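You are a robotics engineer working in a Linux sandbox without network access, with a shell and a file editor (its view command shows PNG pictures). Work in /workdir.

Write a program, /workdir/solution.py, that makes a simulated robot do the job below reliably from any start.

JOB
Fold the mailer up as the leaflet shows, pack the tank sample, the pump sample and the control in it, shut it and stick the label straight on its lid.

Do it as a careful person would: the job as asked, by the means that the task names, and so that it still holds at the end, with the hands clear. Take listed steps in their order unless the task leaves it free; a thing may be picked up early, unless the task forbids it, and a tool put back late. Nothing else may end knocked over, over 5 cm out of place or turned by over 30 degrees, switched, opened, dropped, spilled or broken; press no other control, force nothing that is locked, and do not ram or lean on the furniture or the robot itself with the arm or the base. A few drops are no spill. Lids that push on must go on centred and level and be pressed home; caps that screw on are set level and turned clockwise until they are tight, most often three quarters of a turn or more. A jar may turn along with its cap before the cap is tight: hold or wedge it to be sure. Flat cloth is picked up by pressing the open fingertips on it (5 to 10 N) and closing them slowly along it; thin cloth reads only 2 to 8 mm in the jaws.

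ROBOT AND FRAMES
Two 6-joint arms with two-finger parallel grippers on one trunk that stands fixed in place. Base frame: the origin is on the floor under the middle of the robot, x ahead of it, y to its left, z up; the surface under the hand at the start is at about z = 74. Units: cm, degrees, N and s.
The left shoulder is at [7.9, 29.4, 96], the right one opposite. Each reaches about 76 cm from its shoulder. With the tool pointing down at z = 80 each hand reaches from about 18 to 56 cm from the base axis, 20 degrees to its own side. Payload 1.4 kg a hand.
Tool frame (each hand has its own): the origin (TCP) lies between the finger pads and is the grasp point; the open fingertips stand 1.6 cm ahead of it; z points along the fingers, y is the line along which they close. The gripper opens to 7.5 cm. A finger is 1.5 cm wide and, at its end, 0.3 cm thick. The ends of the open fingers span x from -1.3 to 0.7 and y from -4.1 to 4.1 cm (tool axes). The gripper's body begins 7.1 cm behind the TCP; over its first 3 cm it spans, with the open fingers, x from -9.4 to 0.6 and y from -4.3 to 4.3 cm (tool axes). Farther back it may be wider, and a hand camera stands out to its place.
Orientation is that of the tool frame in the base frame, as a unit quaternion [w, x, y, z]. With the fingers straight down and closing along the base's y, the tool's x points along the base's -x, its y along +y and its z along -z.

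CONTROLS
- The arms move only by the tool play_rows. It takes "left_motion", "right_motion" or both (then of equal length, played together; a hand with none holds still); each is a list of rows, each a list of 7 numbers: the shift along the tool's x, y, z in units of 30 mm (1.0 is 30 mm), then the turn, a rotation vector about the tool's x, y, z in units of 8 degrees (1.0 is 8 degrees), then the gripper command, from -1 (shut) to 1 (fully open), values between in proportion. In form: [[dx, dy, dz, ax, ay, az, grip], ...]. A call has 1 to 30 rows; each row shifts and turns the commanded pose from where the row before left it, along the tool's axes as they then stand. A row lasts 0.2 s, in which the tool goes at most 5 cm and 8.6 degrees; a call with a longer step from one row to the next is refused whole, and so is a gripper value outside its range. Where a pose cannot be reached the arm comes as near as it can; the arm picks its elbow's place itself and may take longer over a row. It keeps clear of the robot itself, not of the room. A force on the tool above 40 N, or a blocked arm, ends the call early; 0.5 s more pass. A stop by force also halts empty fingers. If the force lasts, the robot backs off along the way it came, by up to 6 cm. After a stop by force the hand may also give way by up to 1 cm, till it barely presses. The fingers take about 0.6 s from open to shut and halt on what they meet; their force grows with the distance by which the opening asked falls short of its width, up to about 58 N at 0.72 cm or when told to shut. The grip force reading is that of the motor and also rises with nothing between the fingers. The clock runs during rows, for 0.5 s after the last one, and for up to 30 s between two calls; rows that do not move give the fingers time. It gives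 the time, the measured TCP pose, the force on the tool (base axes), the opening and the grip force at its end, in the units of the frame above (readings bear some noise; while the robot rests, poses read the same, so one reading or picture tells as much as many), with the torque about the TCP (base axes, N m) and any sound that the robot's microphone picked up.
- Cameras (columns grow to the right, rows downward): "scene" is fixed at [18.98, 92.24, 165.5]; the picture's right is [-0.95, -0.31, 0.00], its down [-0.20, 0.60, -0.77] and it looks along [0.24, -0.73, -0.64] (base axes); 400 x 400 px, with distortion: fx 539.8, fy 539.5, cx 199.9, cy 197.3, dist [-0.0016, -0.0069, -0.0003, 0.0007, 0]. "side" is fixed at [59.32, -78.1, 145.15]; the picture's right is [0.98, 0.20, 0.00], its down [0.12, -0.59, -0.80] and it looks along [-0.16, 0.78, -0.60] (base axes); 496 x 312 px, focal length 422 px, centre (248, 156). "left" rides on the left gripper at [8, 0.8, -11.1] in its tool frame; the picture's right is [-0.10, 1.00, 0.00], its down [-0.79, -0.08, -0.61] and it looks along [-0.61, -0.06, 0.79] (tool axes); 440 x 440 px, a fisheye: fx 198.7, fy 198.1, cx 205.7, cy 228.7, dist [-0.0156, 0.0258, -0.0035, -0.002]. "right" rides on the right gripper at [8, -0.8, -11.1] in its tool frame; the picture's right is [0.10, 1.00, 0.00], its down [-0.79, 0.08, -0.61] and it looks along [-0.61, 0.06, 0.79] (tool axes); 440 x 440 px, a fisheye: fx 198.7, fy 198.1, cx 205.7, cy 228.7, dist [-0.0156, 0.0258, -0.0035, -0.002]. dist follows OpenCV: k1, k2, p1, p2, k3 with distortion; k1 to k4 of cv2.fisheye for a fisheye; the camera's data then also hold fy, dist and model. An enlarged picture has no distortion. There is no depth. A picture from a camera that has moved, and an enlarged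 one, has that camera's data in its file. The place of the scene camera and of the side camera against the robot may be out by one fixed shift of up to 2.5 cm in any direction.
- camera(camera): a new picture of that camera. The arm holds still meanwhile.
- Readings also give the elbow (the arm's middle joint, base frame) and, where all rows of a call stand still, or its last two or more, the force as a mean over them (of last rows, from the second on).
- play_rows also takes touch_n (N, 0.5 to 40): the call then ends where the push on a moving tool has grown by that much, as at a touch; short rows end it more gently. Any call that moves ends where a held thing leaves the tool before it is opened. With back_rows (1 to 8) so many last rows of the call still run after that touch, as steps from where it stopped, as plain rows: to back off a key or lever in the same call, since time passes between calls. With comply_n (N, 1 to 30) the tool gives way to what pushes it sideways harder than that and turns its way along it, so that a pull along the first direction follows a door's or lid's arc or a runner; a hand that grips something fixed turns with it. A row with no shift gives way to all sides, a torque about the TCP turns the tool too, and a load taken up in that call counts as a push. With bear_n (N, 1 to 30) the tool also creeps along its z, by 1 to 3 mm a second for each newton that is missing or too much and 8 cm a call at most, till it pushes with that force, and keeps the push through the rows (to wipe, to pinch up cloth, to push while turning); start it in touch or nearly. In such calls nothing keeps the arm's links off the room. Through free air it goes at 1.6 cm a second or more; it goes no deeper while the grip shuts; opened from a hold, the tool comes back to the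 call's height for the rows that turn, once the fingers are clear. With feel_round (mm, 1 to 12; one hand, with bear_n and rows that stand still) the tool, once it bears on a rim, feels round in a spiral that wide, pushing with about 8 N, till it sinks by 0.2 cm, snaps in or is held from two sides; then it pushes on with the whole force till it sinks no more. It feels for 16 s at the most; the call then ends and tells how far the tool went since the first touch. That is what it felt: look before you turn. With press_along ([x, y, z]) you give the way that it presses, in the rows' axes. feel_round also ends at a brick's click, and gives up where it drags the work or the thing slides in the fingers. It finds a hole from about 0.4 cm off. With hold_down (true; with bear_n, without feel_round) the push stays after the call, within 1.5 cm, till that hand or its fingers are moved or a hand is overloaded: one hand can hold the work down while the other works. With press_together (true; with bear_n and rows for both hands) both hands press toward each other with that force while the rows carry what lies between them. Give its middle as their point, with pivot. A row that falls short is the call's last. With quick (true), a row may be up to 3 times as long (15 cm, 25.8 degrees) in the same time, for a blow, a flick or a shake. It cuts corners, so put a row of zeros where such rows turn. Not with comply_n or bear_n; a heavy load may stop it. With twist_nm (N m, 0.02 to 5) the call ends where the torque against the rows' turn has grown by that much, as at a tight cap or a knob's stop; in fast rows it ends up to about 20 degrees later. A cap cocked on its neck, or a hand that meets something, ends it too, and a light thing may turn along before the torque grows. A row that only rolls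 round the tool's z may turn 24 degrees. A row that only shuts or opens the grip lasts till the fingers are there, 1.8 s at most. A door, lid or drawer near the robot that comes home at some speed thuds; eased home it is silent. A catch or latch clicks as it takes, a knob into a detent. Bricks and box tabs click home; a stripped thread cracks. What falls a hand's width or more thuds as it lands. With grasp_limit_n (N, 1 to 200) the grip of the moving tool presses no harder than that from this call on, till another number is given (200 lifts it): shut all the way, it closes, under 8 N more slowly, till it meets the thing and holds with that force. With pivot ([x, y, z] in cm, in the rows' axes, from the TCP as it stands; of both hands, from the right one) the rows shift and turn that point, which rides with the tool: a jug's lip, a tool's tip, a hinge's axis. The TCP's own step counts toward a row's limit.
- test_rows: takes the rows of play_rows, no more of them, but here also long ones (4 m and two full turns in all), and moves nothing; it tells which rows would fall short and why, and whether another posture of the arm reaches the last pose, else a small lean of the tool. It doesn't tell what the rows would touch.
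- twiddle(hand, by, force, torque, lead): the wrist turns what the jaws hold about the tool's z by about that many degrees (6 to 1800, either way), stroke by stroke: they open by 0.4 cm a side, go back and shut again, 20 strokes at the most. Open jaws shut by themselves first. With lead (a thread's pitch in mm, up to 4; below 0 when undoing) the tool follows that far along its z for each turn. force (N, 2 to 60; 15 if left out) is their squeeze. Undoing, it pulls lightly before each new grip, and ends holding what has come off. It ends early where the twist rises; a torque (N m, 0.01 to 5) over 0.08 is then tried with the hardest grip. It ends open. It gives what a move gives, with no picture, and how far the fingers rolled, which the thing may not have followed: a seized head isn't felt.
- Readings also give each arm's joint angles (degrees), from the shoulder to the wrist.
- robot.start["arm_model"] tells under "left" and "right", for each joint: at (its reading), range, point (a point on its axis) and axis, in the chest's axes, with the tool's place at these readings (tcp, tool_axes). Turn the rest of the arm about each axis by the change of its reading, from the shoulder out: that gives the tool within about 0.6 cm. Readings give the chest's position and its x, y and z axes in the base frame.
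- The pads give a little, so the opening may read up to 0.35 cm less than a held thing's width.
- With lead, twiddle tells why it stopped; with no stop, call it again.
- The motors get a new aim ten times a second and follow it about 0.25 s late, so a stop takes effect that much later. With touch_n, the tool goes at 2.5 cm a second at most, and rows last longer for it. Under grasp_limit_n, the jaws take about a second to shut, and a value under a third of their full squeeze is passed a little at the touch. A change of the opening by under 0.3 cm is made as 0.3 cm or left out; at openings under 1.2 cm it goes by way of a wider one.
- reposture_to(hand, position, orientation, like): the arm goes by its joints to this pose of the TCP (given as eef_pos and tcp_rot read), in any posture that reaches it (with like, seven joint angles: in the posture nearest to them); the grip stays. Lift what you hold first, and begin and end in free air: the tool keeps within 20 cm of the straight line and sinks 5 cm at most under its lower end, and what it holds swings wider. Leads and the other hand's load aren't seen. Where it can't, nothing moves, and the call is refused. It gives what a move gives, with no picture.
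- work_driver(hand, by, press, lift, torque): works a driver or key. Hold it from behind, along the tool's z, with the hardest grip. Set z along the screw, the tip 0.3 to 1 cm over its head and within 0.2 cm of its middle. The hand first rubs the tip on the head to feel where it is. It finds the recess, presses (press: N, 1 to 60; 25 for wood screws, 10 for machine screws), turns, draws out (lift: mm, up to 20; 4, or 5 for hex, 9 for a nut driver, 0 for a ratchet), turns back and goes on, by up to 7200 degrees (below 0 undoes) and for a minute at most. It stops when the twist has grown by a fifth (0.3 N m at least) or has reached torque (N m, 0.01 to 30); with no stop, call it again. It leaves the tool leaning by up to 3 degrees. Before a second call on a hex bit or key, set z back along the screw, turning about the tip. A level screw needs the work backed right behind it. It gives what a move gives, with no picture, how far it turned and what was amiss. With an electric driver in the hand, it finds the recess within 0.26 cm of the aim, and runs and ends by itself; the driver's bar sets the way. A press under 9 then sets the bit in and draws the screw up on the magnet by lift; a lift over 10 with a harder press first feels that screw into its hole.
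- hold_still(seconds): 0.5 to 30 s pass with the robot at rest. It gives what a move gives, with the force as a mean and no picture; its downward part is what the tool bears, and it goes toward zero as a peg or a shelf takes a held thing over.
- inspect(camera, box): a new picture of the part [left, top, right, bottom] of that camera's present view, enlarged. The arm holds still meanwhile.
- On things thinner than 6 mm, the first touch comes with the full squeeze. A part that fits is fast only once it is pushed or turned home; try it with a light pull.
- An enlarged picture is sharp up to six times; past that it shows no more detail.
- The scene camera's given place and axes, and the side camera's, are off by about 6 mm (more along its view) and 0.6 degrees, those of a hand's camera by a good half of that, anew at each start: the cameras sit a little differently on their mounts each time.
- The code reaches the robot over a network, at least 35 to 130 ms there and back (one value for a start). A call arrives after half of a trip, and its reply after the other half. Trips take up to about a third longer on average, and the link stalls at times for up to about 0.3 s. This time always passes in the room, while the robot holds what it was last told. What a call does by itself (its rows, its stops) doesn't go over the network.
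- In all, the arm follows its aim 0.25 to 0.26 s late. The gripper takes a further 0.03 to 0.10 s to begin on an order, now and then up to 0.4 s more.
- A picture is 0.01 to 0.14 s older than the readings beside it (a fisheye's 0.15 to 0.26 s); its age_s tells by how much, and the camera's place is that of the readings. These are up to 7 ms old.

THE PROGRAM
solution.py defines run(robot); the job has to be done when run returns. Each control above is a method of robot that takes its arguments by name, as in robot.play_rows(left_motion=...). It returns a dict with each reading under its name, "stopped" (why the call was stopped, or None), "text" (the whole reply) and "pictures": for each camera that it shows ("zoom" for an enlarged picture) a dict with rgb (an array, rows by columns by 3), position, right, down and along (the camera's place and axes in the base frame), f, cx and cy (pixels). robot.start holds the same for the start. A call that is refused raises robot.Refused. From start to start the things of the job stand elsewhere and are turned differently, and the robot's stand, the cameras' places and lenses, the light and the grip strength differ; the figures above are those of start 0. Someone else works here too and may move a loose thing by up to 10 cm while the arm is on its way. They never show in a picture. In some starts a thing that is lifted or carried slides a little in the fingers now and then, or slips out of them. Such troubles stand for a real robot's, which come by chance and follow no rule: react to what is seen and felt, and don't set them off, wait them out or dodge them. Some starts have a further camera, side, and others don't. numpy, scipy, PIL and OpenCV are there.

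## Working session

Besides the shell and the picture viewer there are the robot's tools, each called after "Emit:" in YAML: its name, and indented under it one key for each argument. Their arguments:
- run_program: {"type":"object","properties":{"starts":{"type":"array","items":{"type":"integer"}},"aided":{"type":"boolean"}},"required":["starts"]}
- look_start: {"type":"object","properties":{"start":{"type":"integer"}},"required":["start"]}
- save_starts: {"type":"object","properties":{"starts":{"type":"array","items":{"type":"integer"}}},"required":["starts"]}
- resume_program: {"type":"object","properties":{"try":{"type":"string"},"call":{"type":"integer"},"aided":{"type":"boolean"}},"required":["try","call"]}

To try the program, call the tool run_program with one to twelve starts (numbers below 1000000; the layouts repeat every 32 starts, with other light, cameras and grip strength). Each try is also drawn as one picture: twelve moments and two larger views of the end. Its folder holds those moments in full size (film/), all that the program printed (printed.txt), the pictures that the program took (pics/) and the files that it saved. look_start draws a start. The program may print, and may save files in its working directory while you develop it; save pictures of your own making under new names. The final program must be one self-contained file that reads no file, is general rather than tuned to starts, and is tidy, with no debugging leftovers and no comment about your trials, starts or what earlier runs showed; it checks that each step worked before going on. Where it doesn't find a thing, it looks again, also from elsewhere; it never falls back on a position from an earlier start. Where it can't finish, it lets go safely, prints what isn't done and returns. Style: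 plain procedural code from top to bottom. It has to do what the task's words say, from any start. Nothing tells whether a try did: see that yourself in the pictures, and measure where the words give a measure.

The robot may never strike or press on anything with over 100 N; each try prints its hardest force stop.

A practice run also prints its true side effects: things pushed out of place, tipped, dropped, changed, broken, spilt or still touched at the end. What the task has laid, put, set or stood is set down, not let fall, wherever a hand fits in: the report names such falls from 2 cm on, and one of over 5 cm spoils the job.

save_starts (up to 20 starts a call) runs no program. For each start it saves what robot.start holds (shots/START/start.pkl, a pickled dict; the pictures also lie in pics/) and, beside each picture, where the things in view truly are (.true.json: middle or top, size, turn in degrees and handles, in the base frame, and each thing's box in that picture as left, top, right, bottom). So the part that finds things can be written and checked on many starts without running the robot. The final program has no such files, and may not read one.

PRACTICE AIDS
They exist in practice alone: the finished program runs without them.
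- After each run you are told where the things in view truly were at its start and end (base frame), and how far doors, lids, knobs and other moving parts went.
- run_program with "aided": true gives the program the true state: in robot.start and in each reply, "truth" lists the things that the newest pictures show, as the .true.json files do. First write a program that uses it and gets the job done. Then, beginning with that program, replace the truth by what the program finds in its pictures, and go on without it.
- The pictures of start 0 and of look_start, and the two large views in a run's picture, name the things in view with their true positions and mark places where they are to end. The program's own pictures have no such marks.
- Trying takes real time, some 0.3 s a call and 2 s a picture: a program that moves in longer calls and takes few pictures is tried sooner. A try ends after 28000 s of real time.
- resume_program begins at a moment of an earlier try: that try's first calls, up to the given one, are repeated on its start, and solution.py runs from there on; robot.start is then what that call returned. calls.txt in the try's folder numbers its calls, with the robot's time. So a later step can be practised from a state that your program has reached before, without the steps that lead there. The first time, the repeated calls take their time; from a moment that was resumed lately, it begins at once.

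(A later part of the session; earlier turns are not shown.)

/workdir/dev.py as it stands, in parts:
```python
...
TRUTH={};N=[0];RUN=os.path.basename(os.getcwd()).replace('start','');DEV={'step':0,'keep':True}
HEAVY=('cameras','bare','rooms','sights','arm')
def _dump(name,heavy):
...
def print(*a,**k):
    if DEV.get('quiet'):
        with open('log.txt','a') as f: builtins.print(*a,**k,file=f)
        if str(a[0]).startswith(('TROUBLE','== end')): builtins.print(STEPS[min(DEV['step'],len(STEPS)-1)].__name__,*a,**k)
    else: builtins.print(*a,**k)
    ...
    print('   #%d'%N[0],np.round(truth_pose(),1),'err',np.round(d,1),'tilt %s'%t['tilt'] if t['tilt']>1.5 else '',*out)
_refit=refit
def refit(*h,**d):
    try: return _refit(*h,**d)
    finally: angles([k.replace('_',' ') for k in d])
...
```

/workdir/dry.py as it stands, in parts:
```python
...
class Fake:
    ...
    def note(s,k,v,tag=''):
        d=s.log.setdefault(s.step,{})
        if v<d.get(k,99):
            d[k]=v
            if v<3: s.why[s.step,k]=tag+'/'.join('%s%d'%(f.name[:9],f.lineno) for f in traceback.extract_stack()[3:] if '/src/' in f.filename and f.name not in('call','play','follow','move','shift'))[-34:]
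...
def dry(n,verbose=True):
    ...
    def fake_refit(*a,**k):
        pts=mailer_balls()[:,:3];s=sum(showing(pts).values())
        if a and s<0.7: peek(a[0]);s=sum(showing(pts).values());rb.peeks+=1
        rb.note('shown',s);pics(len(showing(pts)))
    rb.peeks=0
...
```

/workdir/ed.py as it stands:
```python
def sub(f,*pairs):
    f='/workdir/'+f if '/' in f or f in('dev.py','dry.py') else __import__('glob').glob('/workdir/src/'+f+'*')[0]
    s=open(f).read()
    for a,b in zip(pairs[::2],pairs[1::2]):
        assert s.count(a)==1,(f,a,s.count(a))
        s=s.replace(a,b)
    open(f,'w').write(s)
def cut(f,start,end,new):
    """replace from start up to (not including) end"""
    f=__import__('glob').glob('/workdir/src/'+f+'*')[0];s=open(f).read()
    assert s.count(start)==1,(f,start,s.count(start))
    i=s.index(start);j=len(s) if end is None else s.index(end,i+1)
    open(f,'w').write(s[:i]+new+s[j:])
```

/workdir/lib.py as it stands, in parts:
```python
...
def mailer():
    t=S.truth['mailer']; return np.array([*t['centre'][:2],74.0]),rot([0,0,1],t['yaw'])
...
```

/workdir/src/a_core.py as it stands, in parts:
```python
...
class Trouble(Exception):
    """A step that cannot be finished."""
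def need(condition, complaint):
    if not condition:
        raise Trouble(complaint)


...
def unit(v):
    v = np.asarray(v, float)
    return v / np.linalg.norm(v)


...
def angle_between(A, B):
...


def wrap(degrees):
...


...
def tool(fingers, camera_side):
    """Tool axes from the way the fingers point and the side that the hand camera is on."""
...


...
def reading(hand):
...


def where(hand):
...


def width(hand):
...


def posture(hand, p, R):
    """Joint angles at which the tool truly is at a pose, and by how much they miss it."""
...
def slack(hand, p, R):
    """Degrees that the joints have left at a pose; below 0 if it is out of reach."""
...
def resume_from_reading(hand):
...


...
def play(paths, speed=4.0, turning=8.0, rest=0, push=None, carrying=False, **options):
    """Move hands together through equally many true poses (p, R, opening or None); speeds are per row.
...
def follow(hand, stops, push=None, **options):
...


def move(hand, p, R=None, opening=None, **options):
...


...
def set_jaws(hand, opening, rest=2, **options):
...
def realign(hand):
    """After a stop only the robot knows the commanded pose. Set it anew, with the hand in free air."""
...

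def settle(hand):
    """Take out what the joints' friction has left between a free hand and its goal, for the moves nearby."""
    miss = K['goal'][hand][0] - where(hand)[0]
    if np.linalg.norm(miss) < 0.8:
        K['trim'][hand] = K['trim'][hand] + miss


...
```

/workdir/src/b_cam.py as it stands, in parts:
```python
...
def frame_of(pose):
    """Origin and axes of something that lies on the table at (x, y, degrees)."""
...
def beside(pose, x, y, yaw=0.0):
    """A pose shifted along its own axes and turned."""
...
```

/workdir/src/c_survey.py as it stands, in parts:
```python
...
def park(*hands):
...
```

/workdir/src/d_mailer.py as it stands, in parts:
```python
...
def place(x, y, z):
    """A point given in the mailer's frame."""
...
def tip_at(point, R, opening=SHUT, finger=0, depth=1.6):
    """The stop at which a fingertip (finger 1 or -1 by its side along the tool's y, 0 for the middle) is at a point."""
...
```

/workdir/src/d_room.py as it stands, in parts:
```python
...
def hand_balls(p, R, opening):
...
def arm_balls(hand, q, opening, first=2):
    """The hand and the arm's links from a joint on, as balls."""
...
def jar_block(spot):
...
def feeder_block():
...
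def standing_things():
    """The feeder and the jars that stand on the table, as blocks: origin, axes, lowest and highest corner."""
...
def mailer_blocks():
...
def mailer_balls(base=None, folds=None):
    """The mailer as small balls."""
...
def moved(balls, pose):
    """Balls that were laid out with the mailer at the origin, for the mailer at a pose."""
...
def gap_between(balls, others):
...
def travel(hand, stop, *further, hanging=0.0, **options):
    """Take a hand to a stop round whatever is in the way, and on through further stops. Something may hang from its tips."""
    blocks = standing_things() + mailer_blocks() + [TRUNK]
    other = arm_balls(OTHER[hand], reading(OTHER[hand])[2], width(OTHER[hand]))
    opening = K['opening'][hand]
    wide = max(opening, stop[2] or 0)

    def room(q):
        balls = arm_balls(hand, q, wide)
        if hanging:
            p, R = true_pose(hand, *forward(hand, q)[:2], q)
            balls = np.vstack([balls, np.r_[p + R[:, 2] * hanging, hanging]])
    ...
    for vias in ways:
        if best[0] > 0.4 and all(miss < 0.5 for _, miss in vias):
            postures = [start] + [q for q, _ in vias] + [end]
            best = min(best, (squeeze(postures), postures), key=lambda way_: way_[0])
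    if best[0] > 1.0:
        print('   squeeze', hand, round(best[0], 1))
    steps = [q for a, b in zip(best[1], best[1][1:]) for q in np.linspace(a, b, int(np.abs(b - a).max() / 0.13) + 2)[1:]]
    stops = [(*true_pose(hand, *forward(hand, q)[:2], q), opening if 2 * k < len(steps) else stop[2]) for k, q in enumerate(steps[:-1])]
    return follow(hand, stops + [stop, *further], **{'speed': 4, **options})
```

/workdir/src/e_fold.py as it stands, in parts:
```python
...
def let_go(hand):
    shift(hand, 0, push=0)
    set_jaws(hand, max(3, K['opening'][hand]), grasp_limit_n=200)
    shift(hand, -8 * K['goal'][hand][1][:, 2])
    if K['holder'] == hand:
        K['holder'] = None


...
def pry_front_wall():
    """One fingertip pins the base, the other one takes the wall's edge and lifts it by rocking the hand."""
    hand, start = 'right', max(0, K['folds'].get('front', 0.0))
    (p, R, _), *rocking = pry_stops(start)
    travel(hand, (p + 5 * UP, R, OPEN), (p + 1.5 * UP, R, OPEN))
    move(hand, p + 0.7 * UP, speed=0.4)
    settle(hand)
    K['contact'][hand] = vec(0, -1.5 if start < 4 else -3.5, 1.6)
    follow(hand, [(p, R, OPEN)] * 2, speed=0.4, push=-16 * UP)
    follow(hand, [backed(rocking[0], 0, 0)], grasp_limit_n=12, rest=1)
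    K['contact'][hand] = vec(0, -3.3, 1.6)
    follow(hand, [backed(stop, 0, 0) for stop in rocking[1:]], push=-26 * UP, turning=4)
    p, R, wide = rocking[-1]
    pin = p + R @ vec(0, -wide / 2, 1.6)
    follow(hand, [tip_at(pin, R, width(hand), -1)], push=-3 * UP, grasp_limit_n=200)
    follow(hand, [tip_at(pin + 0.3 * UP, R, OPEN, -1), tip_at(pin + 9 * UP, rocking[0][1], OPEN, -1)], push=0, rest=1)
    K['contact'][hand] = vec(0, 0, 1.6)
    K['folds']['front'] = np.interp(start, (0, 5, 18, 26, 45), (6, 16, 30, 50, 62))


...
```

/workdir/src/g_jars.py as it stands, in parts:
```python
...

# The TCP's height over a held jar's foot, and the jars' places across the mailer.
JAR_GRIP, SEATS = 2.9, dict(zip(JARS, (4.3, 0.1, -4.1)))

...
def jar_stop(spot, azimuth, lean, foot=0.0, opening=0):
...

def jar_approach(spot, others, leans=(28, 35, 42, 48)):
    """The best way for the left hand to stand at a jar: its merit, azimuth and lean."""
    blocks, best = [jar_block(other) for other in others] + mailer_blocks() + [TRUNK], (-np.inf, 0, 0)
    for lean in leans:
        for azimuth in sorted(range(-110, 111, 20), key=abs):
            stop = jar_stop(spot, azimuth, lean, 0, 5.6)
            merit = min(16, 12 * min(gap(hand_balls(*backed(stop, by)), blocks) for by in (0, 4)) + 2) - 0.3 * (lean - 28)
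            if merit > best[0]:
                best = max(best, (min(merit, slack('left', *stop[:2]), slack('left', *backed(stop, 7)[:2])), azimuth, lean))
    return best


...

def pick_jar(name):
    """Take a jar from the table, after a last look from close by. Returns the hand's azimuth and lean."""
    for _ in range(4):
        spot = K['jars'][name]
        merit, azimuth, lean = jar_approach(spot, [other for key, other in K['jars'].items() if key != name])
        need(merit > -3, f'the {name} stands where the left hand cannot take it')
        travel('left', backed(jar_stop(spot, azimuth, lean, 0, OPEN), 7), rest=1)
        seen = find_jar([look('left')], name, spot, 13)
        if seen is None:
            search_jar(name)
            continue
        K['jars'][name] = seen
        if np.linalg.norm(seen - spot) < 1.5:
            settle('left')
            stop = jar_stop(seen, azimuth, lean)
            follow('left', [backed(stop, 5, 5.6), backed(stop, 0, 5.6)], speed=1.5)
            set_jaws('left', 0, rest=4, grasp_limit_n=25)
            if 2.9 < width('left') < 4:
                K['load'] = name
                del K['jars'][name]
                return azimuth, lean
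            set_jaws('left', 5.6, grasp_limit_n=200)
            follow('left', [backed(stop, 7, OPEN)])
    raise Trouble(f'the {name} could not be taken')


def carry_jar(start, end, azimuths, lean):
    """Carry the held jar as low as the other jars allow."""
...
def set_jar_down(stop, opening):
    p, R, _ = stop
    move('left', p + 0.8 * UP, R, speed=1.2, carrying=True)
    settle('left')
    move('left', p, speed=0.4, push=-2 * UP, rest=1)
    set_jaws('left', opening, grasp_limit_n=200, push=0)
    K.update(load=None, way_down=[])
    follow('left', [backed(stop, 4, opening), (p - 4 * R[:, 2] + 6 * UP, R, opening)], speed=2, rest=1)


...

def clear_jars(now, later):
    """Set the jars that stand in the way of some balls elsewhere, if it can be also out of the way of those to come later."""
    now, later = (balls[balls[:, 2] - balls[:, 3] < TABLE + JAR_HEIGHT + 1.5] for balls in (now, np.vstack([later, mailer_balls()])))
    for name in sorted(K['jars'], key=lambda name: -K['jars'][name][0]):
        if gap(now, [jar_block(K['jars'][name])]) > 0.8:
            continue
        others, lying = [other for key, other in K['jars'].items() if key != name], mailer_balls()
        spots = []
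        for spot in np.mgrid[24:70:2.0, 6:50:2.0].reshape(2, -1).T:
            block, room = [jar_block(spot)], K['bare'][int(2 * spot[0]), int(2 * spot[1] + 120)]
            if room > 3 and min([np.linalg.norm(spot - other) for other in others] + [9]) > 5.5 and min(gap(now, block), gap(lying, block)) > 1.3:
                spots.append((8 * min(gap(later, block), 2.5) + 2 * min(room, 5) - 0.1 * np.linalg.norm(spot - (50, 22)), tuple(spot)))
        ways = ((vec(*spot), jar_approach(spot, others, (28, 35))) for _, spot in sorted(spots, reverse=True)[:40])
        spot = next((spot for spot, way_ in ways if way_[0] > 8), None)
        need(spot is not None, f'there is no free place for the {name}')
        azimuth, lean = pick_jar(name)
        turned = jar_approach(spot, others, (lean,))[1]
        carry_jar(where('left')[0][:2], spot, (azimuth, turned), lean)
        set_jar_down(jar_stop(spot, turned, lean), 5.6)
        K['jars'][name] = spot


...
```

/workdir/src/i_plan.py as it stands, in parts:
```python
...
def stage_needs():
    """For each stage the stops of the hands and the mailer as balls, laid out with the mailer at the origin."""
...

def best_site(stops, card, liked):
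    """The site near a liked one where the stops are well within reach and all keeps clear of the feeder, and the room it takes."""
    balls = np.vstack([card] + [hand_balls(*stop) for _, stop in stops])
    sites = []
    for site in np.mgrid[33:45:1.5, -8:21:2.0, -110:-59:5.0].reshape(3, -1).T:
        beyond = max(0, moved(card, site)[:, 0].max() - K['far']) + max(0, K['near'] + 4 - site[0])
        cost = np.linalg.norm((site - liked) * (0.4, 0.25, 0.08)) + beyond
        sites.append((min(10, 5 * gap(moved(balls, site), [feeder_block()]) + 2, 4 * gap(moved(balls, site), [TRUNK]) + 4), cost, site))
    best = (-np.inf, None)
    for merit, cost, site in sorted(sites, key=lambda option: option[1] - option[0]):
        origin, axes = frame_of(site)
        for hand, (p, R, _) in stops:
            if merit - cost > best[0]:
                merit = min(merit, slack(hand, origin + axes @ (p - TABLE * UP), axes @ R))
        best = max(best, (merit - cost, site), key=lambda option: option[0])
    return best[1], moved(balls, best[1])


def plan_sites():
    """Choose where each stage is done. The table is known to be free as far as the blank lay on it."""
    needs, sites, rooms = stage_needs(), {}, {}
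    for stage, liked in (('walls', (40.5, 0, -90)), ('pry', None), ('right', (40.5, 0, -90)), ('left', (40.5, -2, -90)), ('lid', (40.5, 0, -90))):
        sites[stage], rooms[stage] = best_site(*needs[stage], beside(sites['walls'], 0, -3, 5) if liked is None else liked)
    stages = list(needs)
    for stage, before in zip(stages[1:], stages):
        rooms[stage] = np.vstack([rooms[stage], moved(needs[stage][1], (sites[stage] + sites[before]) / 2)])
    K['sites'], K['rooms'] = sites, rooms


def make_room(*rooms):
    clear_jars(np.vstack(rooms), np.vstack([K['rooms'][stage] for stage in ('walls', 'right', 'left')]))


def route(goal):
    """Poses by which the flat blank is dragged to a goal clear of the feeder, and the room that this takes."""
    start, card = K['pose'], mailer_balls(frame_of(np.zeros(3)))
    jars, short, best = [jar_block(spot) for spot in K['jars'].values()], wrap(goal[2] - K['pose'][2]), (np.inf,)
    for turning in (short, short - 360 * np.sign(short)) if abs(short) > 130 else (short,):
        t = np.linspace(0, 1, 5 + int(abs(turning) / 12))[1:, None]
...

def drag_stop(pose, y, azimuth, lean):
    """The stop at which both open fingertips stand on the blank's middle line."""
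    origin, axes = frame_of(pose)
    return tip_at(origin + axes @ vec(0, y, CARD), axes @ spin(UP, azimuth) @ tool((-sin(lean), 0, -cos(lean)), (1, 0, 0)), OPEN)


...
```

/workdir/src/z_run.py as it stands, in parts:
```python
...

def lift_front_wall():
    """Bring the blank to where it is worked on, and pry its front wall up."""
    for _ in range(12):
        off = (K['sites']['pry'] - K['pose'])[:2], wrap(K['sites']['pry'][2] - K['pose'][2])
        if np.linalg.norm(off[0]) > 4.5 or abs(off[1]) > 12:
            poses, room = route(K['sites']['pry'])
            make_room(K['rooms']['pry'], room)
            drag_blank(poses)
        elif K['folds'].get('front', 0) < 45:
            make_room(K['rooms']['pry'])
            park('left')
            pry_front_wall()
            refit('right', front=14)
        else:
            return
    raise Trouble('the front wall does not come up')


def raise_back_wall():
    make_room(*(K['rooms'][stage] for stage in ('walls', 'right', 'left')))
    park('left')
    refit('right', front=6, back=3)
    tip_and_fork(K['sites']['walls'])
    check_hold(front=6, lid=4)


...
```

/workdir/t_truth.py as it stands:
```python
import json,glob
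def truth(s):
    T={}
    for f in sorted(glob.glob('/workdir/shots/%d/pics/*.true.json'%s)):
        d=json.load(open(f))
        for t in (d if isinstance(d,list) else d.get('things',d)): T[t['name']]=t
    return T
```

```bash
cd /workdir && cp -r src src_v3 && cat > e1.py <<'EOF'
from ed import *
sub('a_','''def settle(hand):''','''def fell_behind(hand):
    """The robot cuts a command short that would bring it too near itself. If it has, go on from where the free hand is."""
    (a, A, _), (b, B, _) = K['command'][hand], reading(hand)
    behind = not K['push'][hand].any() and (np.linalg.norm(a - b) > 1.0 or angle_between(A, B) > 2.0)
    if behind:
        resume_from_reading(hand)
        realign(hand)
    return behind


def settle(hand):''')
sub('d_room','''    blocks = standing_things() + mailer_blocks() + [TRUNK]
''','''    fell_behind(hand)
    blocks = standing_things() + mailer_blocks() + [TRUNK]
''','''    return follow(hand, stops + [stop, *further], **{'speed': 4, **options})''','''    follow(hand, stops + [stop, *further], **{'speed': 4, **options})
    if fell_behind(hand):
        follow(hand, [stop, *further][-1:], speed=2, rest=1)''')
sub('e_',"set_jaws(hand, max(3, K['opening'][hand]), grasp_limit_n=200)","set_jaws(hand, np.clip(width(hand) + 1.2, 3, OPEN), grasp_limit_n=200)",
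"push=-26 * UP, turning=4)","push=(-25 if start < 4 else -21) * UP, turning=4)",
'''    K['contact'][hand] = vec(0, -3.3, 1.6)
''','''    K['contact'][hand] = vec(0, -3.3, 1.6)
    K['folds']['front'] = np.interp(start, (0, 5, 18, 26, 45), (6, 16, 30, 50, 62))
''','''    K['contact'][hand] = vec(0, 0, 1.6)
    K['folds']['front'] = np.interp(start, (0, 5, 18, 26, 45), (6, 16, 30, 50, 62))
''','''    K['contact'][hand] = vec(0, 0, 1.6)
''')
cut('i_','def best_site','def plan_sites','''def merit_of(stops, balls, site, enough=-np.inf):
    """How well (up to 10) the stops are within reach and the balls clear of feeder and trunk, with the mailer at a site."""
    merit, (origin, axes) = min(10, 5 * gap(moved(balls, site), [feeder_block()]) + 2, 4 * gap(moved(balls, site), [TRUNK]) + 4), frame_of(site)
    for hand, (p, R, _) in stops:
        if merit > enough:
            merit = min(merit, slack(hand, origin + axes @ (p - TABLE * UP), axes @ R))
    return merit


def best_site(stops, card, liked):
    """The site of most merit near a liked one."""
    balls, sites, best = with_hands(stops, card), [], (-np.inf, None)
    for site in np.mgrid[33:45:1.5, -8:21:2.0, -110:-59:5.0].reshape(3, -1).T:
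        beyond = max(0, moved(card, site)[:, 0].max() - K['far']) + max(0, K['near'] + 4 - site[0])
        sites.append((np.linalg.norm((site - liked) * (0.4, 0.25, 0.08)) + beyond, site))
    for cost, site in sorted(sites, key=lambda option: option[0] - merit_of([], balls, option[1])):
        best = max(best, (merit_of(stops, balls, site, best[0] + cost) - cost, site), key=lambda option: option[0])
    return best[1]


''')
sub('i_','''def merit_of(''','''def with_hands(stops, card):
    return np.vstack([card] + [hand_balls(*stop) for _, stop in stops])


def merit_of(''')
cut('i_','def plan_sites','def make_room','''def plan_sites():
    """Choose where each stage is done, and note the room that it takes. The table is known to be free as far as the blank lay on it."""
    needs, sites, rooms = stage_needs(), {}, {}
    for stage, liked in (('walls', (40.5, 0, -90)), ('pry', None), ('right', (40.5, 0, -90)), ('left', (40.5, -2, -90)), ('lid', (40.5, 0, -90))):
        sites[stage] = best_site(*needs[stage], beside(sites['walls'], 0, -5, 5) if liked is None else liked)
        rooms[stage] = moved(with_hands(*needs[stage]), sites[stage])
    stages = list(needs)
    for stage, before in zip(stages[1:], stages):
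        rooms[stage] = np.vstack([rooms[stage], moved(needs[stage][1], (sites[stage] + sites[before]) / 2)])
    K.update(sites=sites, rooms=rooms, prying=(needs['pry'][0], with_hands(*needs['pry'])))


def lies_well():
    """Whether the blank's front wall can be pried up where it lies."""
    off, begun = K['pose'] - K['sites']['pry'], K['folds'].get('front', 0) > 3
    near = np.linalg.norm(vec(*off[:2], wrap(off[2])) / (3.5, 6, 20)) < (2.2 if begun else 1)
    return near and merit_of(*K['prying'], K['pose']) > min(merit_of(*K['prying'], K['sites']['pry']) - 3, 6) - 4 * begun


''')
cut('i_','def drag_stop',None,'''# Points of the blank that it can be dragged by.
DRAG_POINTS = [(x, 0) for x in (-17.5, -11.5, -5, 5, 11.5, 17.5)] + [(x, y) for x in (-5.5, 5.5) for y in (8, 14, 18.5)] + [(0, -2.5), (0, 23)]


def drag_stop(hand, pose, point):
    """The stop at which the shut fingertips stand on a point of the blank, pointing away from the shoulder."""
    origin, axes = frame_of(pose)
    tip = origin + axes @ vec(*point, CARD + 0.2)
    out = (tip - K['arm'][hand]['point'][0]) * (1, 1, 0)
    return tip_at(tip, tool(unit(out) * np.interp(np.linalg.norm(out), (25, 60), (0.1, 0.75)) - UP, -out))


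def drag_postures(hand, poses, point):
    """The arm as balls while it follows a point of the blank along poses, as far as it can."""
    arms = []
    for pose in poses:
        stop = drag_stop(hand, pose, point)
        if slack(hand, *stop[:2]) < 8 or gap(hand_balls(*stop), standing_things() + [TRUNK]) < 1:
            break
        arms.append(arm_balls(hand, posture(hand, *stop[:2])[0], SHUT))
    return arms


def drag_blank(poses):
    """Press a fingertip of each hand on the blank and drag it along poses, as far as they can follow."""
    poses, best = [K['pose'], *poses], (0, 0, None)
    arms = {hand: {point: drag_postures(hand, poses, point) for point in DRAG_POINTS} for hand in HANDS}
    for left, right in ((left, right) for left in DRAG_POINTS for right in DRAG_POINTS):
        span, gaps = np.linalg.norm(np.subtract(left, right)), [gap_between(*pair) for pair in zip(arms['left'][left], arms['right'][right])]
        count = next((k for k, room in enumerate(gaps) if room < 3), len(gaps))
        if span > 14 and count > 1:
            best = max(best, (count + 0.02 * min(gaps[:count] + [10]) - 0.01 * abs(span - 23), count, (left, right)))
    need(best[1], 'the blank lies out of reach')
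    stops = {hand: [drag_stop(hand, pose, point) for pose in poses[:best[1]]] for hand, point in zip(HANDS, best[2])}
    park('right')
    for hand in HANDS:
        travel(hand, (stops[hand][0][0] + 4 * UP, *stops[hand][0][1:]))
    refit()
    if np.linalg.norm((K['pose'] - poses[0]) / (1, 1, 4)) < 1:
        play({hand: stops[hand][:1] for hand in HANDS}, speed=0.8)
        play({hand: stops[hand][:1] for hand in HANDS}, push={hand: -8 * UP for hand in HANDS})
        for k in range(1, best[1]):
            steps = {hand: stops[hand][k][0] - stops[hand][k - 1][0] for hand in HANDS}
            play({hand: [stops[hand][k]] for hand in HANDS}, speed=1.5,
                 push={hand: 4.5 * step / (np.linalg.norm(step) + 0.4) - 8 * UP for hand, step in steps.items()})
            K['pose'] = np.r_[poses[k][:2], wrap(poses[k][2])]
        play({hand: stops[hand][-1:] for hand in HANDS}, push={hand: 0 for hand in HANDS})
        play({hand: [(stops[hand][-1][0] + 10 * UP, *stops[hand][-1][1:])] for hand in HANDS}, rest=1)
''')
cut('z_','def lift_front_wall','def raise_back_wall','''def lift_front_wall():
    """Bring the blank to where it is worked on, and pry its front wall up."""
    for _ in range(14):
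        refit('right', front=14 if 'front' in K['folds'] else 0.1)
        if K['folds']['front'] > 45:
            return
        if lies_well():
            make_room(moved(K['prying'][1], K['pose']))
            park('left')
            pry_front_wall()
        else:
            poses, room = route(K['sites']['pry'])
            make_room(K['rooms']['pry'], room)
            drag_blank(poses)
    raise Trouble('the front wall does not come up')


''')
sub('z_',"refit('right', front=14 if 'front' in K['folds'] else 0.1)","refit('right', front=14 if K['folds'].get('front', 0) > 1 else 0.1)")
# jars
cut('g_','def clear_jars',None,'''def shift_jar(name, now, later):
    """Set a jar at a handy place out of the way of some balls, if it can be also of those to come later."""
    others, lying, spots = [other for key, other in K['jars'].items() if key != name], mailer_balls(), []
    for spot in np.mgrid[24:70:2.0, 6:50:2.0].reshape(2, -1).T:
        block, room = [jar_block(spot)], K['bare'][int(2 * spot[0]), int(2 * spot[1] + 120)]
        if room > 3 and min([np.linalg.norm(spot - other) for other in others] + [9]) > 5.5 and min(gap(now, block), gap(lying, block)) > 1.3:
            spots.append((8 * min(gap(later, block), 2.5) + 2 * min(room, 5) - 0.1 * np.linalg.norm(spot - (50, 22)), tuple(spot)))
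    ways = ((vec(*spot), jar_approach(spot, others, LEANS[:2])) for _, spot in sorted(spots, reverse=True)[:40])
    spot = next((spot for spot, way_ in ways if way_[0] > 8), None)
    need(spot is not None, f'there is no free place for the {name}')
    azimuth, lean = pick_jar(name)
    turned = jar_approach(spot, others, (lean,))[1]
    carry_jar(where('left')[0][:2], spot, (azimuth, turned), lean)
    set_jar_down(jar_stop(spot, turned, lean), 5.6)
    K['jars'][name] = spot


def clear_jars(now, later):
    now, later = (balls[balls[:, 2] - balls[:, 3] < TABLE + JAR_HEIGHT + 1.5] for balls in (now, np.vstack([later, mailer_balls()])))
    for name in sorted(K['jars'], key=lambda name: -K['jars'][name][0]):
        if gap(now, [jar_block(K['jars'][name])]) < 0.8:
            shift_jar(name, now, later)


def pack_jar(name):
    """Set a jar on its seat in the mailer. One that needs the hand to lean too far for that is first brought nearer."""
    if jar_approach(K['jars'][name], [other for key, other in K['jars'].items() if key != name], LEANS[:2])[0] < 3:
        lane = np.vstack([mailer_balls(), [(*place(-16, y, 3), 6) for y in (0, 5)]])
        shift_jar(name, lane, lane)
    azimuth, lean = pick_jar(name, LEANS[:2])
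    start, door, yaw = where('left')[0][:2], place(-16.5, -0.3, 0), K['pose'][2]
    corner = place(-19, 5, 0)
    if (start - corner[:2]) @ way(0, 1, 0)[:2] > 0:
        carry_jar(start, corner[:2], (azimuth, (azimuth + yaw) / 2), lean)
        start, azimuth = corner[:2], (azimuth + yaw) / 2
    carry_jar(start, door[:2], (azimuth, yaw), lean)
    refit(back=4)
    door, seat = place(-13.5, -0.3, 0), place(SEATS[name], 0, 0)
    follow('left', [jar_stop(door, K['pose'][2], lean, 7.2), jar_stop(seat, K['pose'][2], lean, 7.2)], speed=2.5, carrying=True)
    K['way_down'] = [jar_stop(seat, K['pose'][2], lean, CARD)]
    set_jar_down(K['way_down'][0], 4.4)
''')
sub('g_','''# The TCP's height over a held jar's foot, and the jars' places across the mailer.
JAR_GRIP, SEATS = 2.9, dict(zip(JARS, (4.3, 0.1, -4.1)))''','''# The TCP's height over a held jar's foot, the jars' places across the mailer, and how the hand may lean.
JAR_GRIP, SEATS, LEANS = 2.9, dict(zip(JARS, (4.3, 0.1, -4.1))), (28, 35, 42, 48)''',
"leans=(28, 35, 42, 48)):","leans):","def pick_jar(name):","def pick_jar(name, leans=LEANS):",
"if key != name])\n        need(merit","if key != name], leans)\n        need(merit",
'''    move('left', p + 0.8 * UP, R, speed=1.2, carrying=True)
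    settle('left')
''','''    move('left', p + 0.8 * UP, R, speed=1.2, carrying=True)
    if fell_behind('left'):
        move('left', p + 0.8 * UP, R, speed=1.2, carrying=True)
    settle('left')
''')
sub('dev.py',"HEAVY=('cameras','bare','rooms','sights','arm')","HEAVY=('cameras','bare','rooms','sights','arm','prying')",
"_refit=refit\n","""_fb=fell_behind
def fell_behind(h):
    (a,A,_),(b,B,_)=K['command'][h],reading(h);r=_fb(h)
    if r: print('   #%d behind'%N[0],h,b-a,'%.1f'%angle_between(A,B))
    return r
_refit=refit
""")
sub('dry.py',"        rb.note('shown',s)","        for n_ in k: K['folds'].setdefault(n_.replace('_',' '),0)\n        rb.note('shown',s)")
EOF
python3 e1.py && export OMP_NUM_THREADS=1 && (timeout 500 python3 dry.py 1 2 3 12 14 19 > d1.txt 2>&1 & timeout 500 python3 dry.py 15 21 25 26 27 6 > d2.txt 2>&1; wait; cat d1.txt d2.txt | cut -c1-420)
```

```text
1 w[40.5 0 -90] p[34.5 -2 -90] r[40.5 0 -85] l[40.5 -2 -95] l[40.5 0 -90] drag[34.5 -2 -90] c[56 26] t[50 32] t=659 calls=338 pics=105 peeks=0 swing=[0, 75] cpu=14
      shut_lid:slack=2.7 stick_label:trunk=0.4 
2 w[40.5 0 -90] p[34.5 -2 -90] r[36 6 -80] l[40.5 -2 -95] l[40.5 0 -90] drag[34.5 -2 -90] t[52 26] t=643 calls=323 pics=101 peeks=1 swing=[75, 50] cpu=13
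      stand_front_wa:trunk=0.3 shut_lid:slack=2.7 stick_label:trunk=0.4 
3 w[40.5 0 -90] p[34.5 -2 -90] r[40.5 4 -80] l[40.5 -2 -95] l[40.5 0 -90] drag[34.5 -2 -90] t=617 calls=321 pics=112 peeks=0 swing=[0, 25] cpu=14
      fold_right_ear:slack=0.3 shut_lid:slack=2.7 stick_label:trunk=0.4 
12 w[40.5 0 -90] p[34.5 -2 -90] r[40.5 0 -85] l[40.5 -2 -95] l[40.5 0 -90] drag[34.5 -2 -90] p[54 26] t=615 calls=316 pics=110 peeks=0 swing=[0, 25] cpu=13
      shut_lid:slack=2.7 stick_label:trunk=0.3 
14 w[40.5 4 -90] p[34.5 4 -100] r[33 14 -65] l[40.5 -2 -95] l[40.5 0 -90] t[60 28] p[66 28] c[28 30] drag[37 4 -69.6] drag[34.5 4 -100] c[54 28] t=717 calls=371 pics=124 peeks=0 swing=[0, 50] cpu=23
      raise_back_wal:trunk=0.2 stand_front_wa:trunk=-0.7 shut_lid:slack=2.7 
19 w[42 8 -75] p[34.5 6 -105] r[36 8 -90] l[42 -2 -90] l[40.5 0 -90] drag[34.5 6 -105] t=607 calls=308 pics=110 peeks=0 swing=[0, 75] cpu=18
      raise_back_wal:trunk=0.0 stand_front_wa:trunk=0.5 fold_right_ear:feeder=-0.1 fold_left_ears:feeder=-0.6 fold_left_side:feeder=-2.2 pack_jars:feeder=-2.2 shut_lid:slack=2.6 stick_label:trunk=0.4 
15 w[40.5 0 -90] p[34.5 -2 -90] r[40.5 10 -75] l[40.5 -2 -95] l[40.5 0 -90] drag[34.5 -2 -90] t=623 calls=328 pics=113 peeks=0 swing=[0, 25] cpu=16
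      shut_lid:slack=2.8 
21 w[40.5 8 -85] p[34.5 6 -105] r[33 16 -65] l[40.5 0 -95] l[40.5 0 -90] p[62 32] drag[34.5 6 -105] c[52 34] t=638 calls=331 pics=109 peeks=0 swing=[50, 0] cpu=19
      raise_back_wal:trunk=0.0 stand_front_wa:trunk=-0.7 fold_right_sid:feeder=0.6 shut_lid:slack=0.0 stick_label:slack=0.0 
25 w[39 2 -95] p[34.5 0 -95] r[39 6 -95] l[40.5 -2 -95] l[40.5 0 -90] c[54 26] drag[34.5 0 -95] p[40 32] t=661 calls=332 pics=107 peeks=0 swing=[75, 75] cpu=14
      :slack=2.7 lift_front_wal:feeder=-0.1 raise_back_wal:slack=2.3 raise_back_wal:trunk=0.4 stand_front_wa:jars=-0.7 fold_right_ear:jars=-0.7 fold_right_sid:jars=-1.2 fold_left_ears:jars=-1.2 shut_lid:slack=2.7 stick_label:trunk=0.4 
26 w[40.5 0 -90] p[34.5 -2 -90] r[37.5 8 -75] l[40.5 -2 -95] l[40.5 0 -90] t[48 28] drag[34.5 -2 -90] t=630 calls=325 pics=109 peeks=0 swing=[0, 75] cpu=15
      fold_right_ear:slack=0.5 shut_lid:slack=2.7 stick_label:trunk=0.4 
27 w[42 4 -80] p[34.5 6 -105] r[39 14 -75] l[40.5 -2 -95] l[40.5 0 -90] t[50 32] p[64 28] c[58 30] drag[34.5 6 -105] t=667 calls=343 pics=108 peeks=0 swing=[75, 0] cpu=17
      raise_back_wal:trunk=0.0 fold_left_side:feeder=0.1 pack_jars:feeder=0.1 shut_lid:slack=2.8 stick_label:trunk=0.4 
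6 w[40.5 2 -90] p[34.5 0 -95] r[39 6 -80] l[40.5 -2 -95] l[40.5 0 -90] c[52 28] drag[34.5 0 -95] t=635 calls=328 pics=117 peeks=0 swing=[0, 50] cpu=13
      raise_back_wal:trunk=0.4 shut_lid:slack=2.7 stick_label:trunk=0.4 
```

```bash
cd /workdir && cat solution.py
```

```text
import sys; sys.path.insert(0,'/workdir')
from dev import *
def run(robot):
    DEV['quiet']=True
    steps(robot)
```

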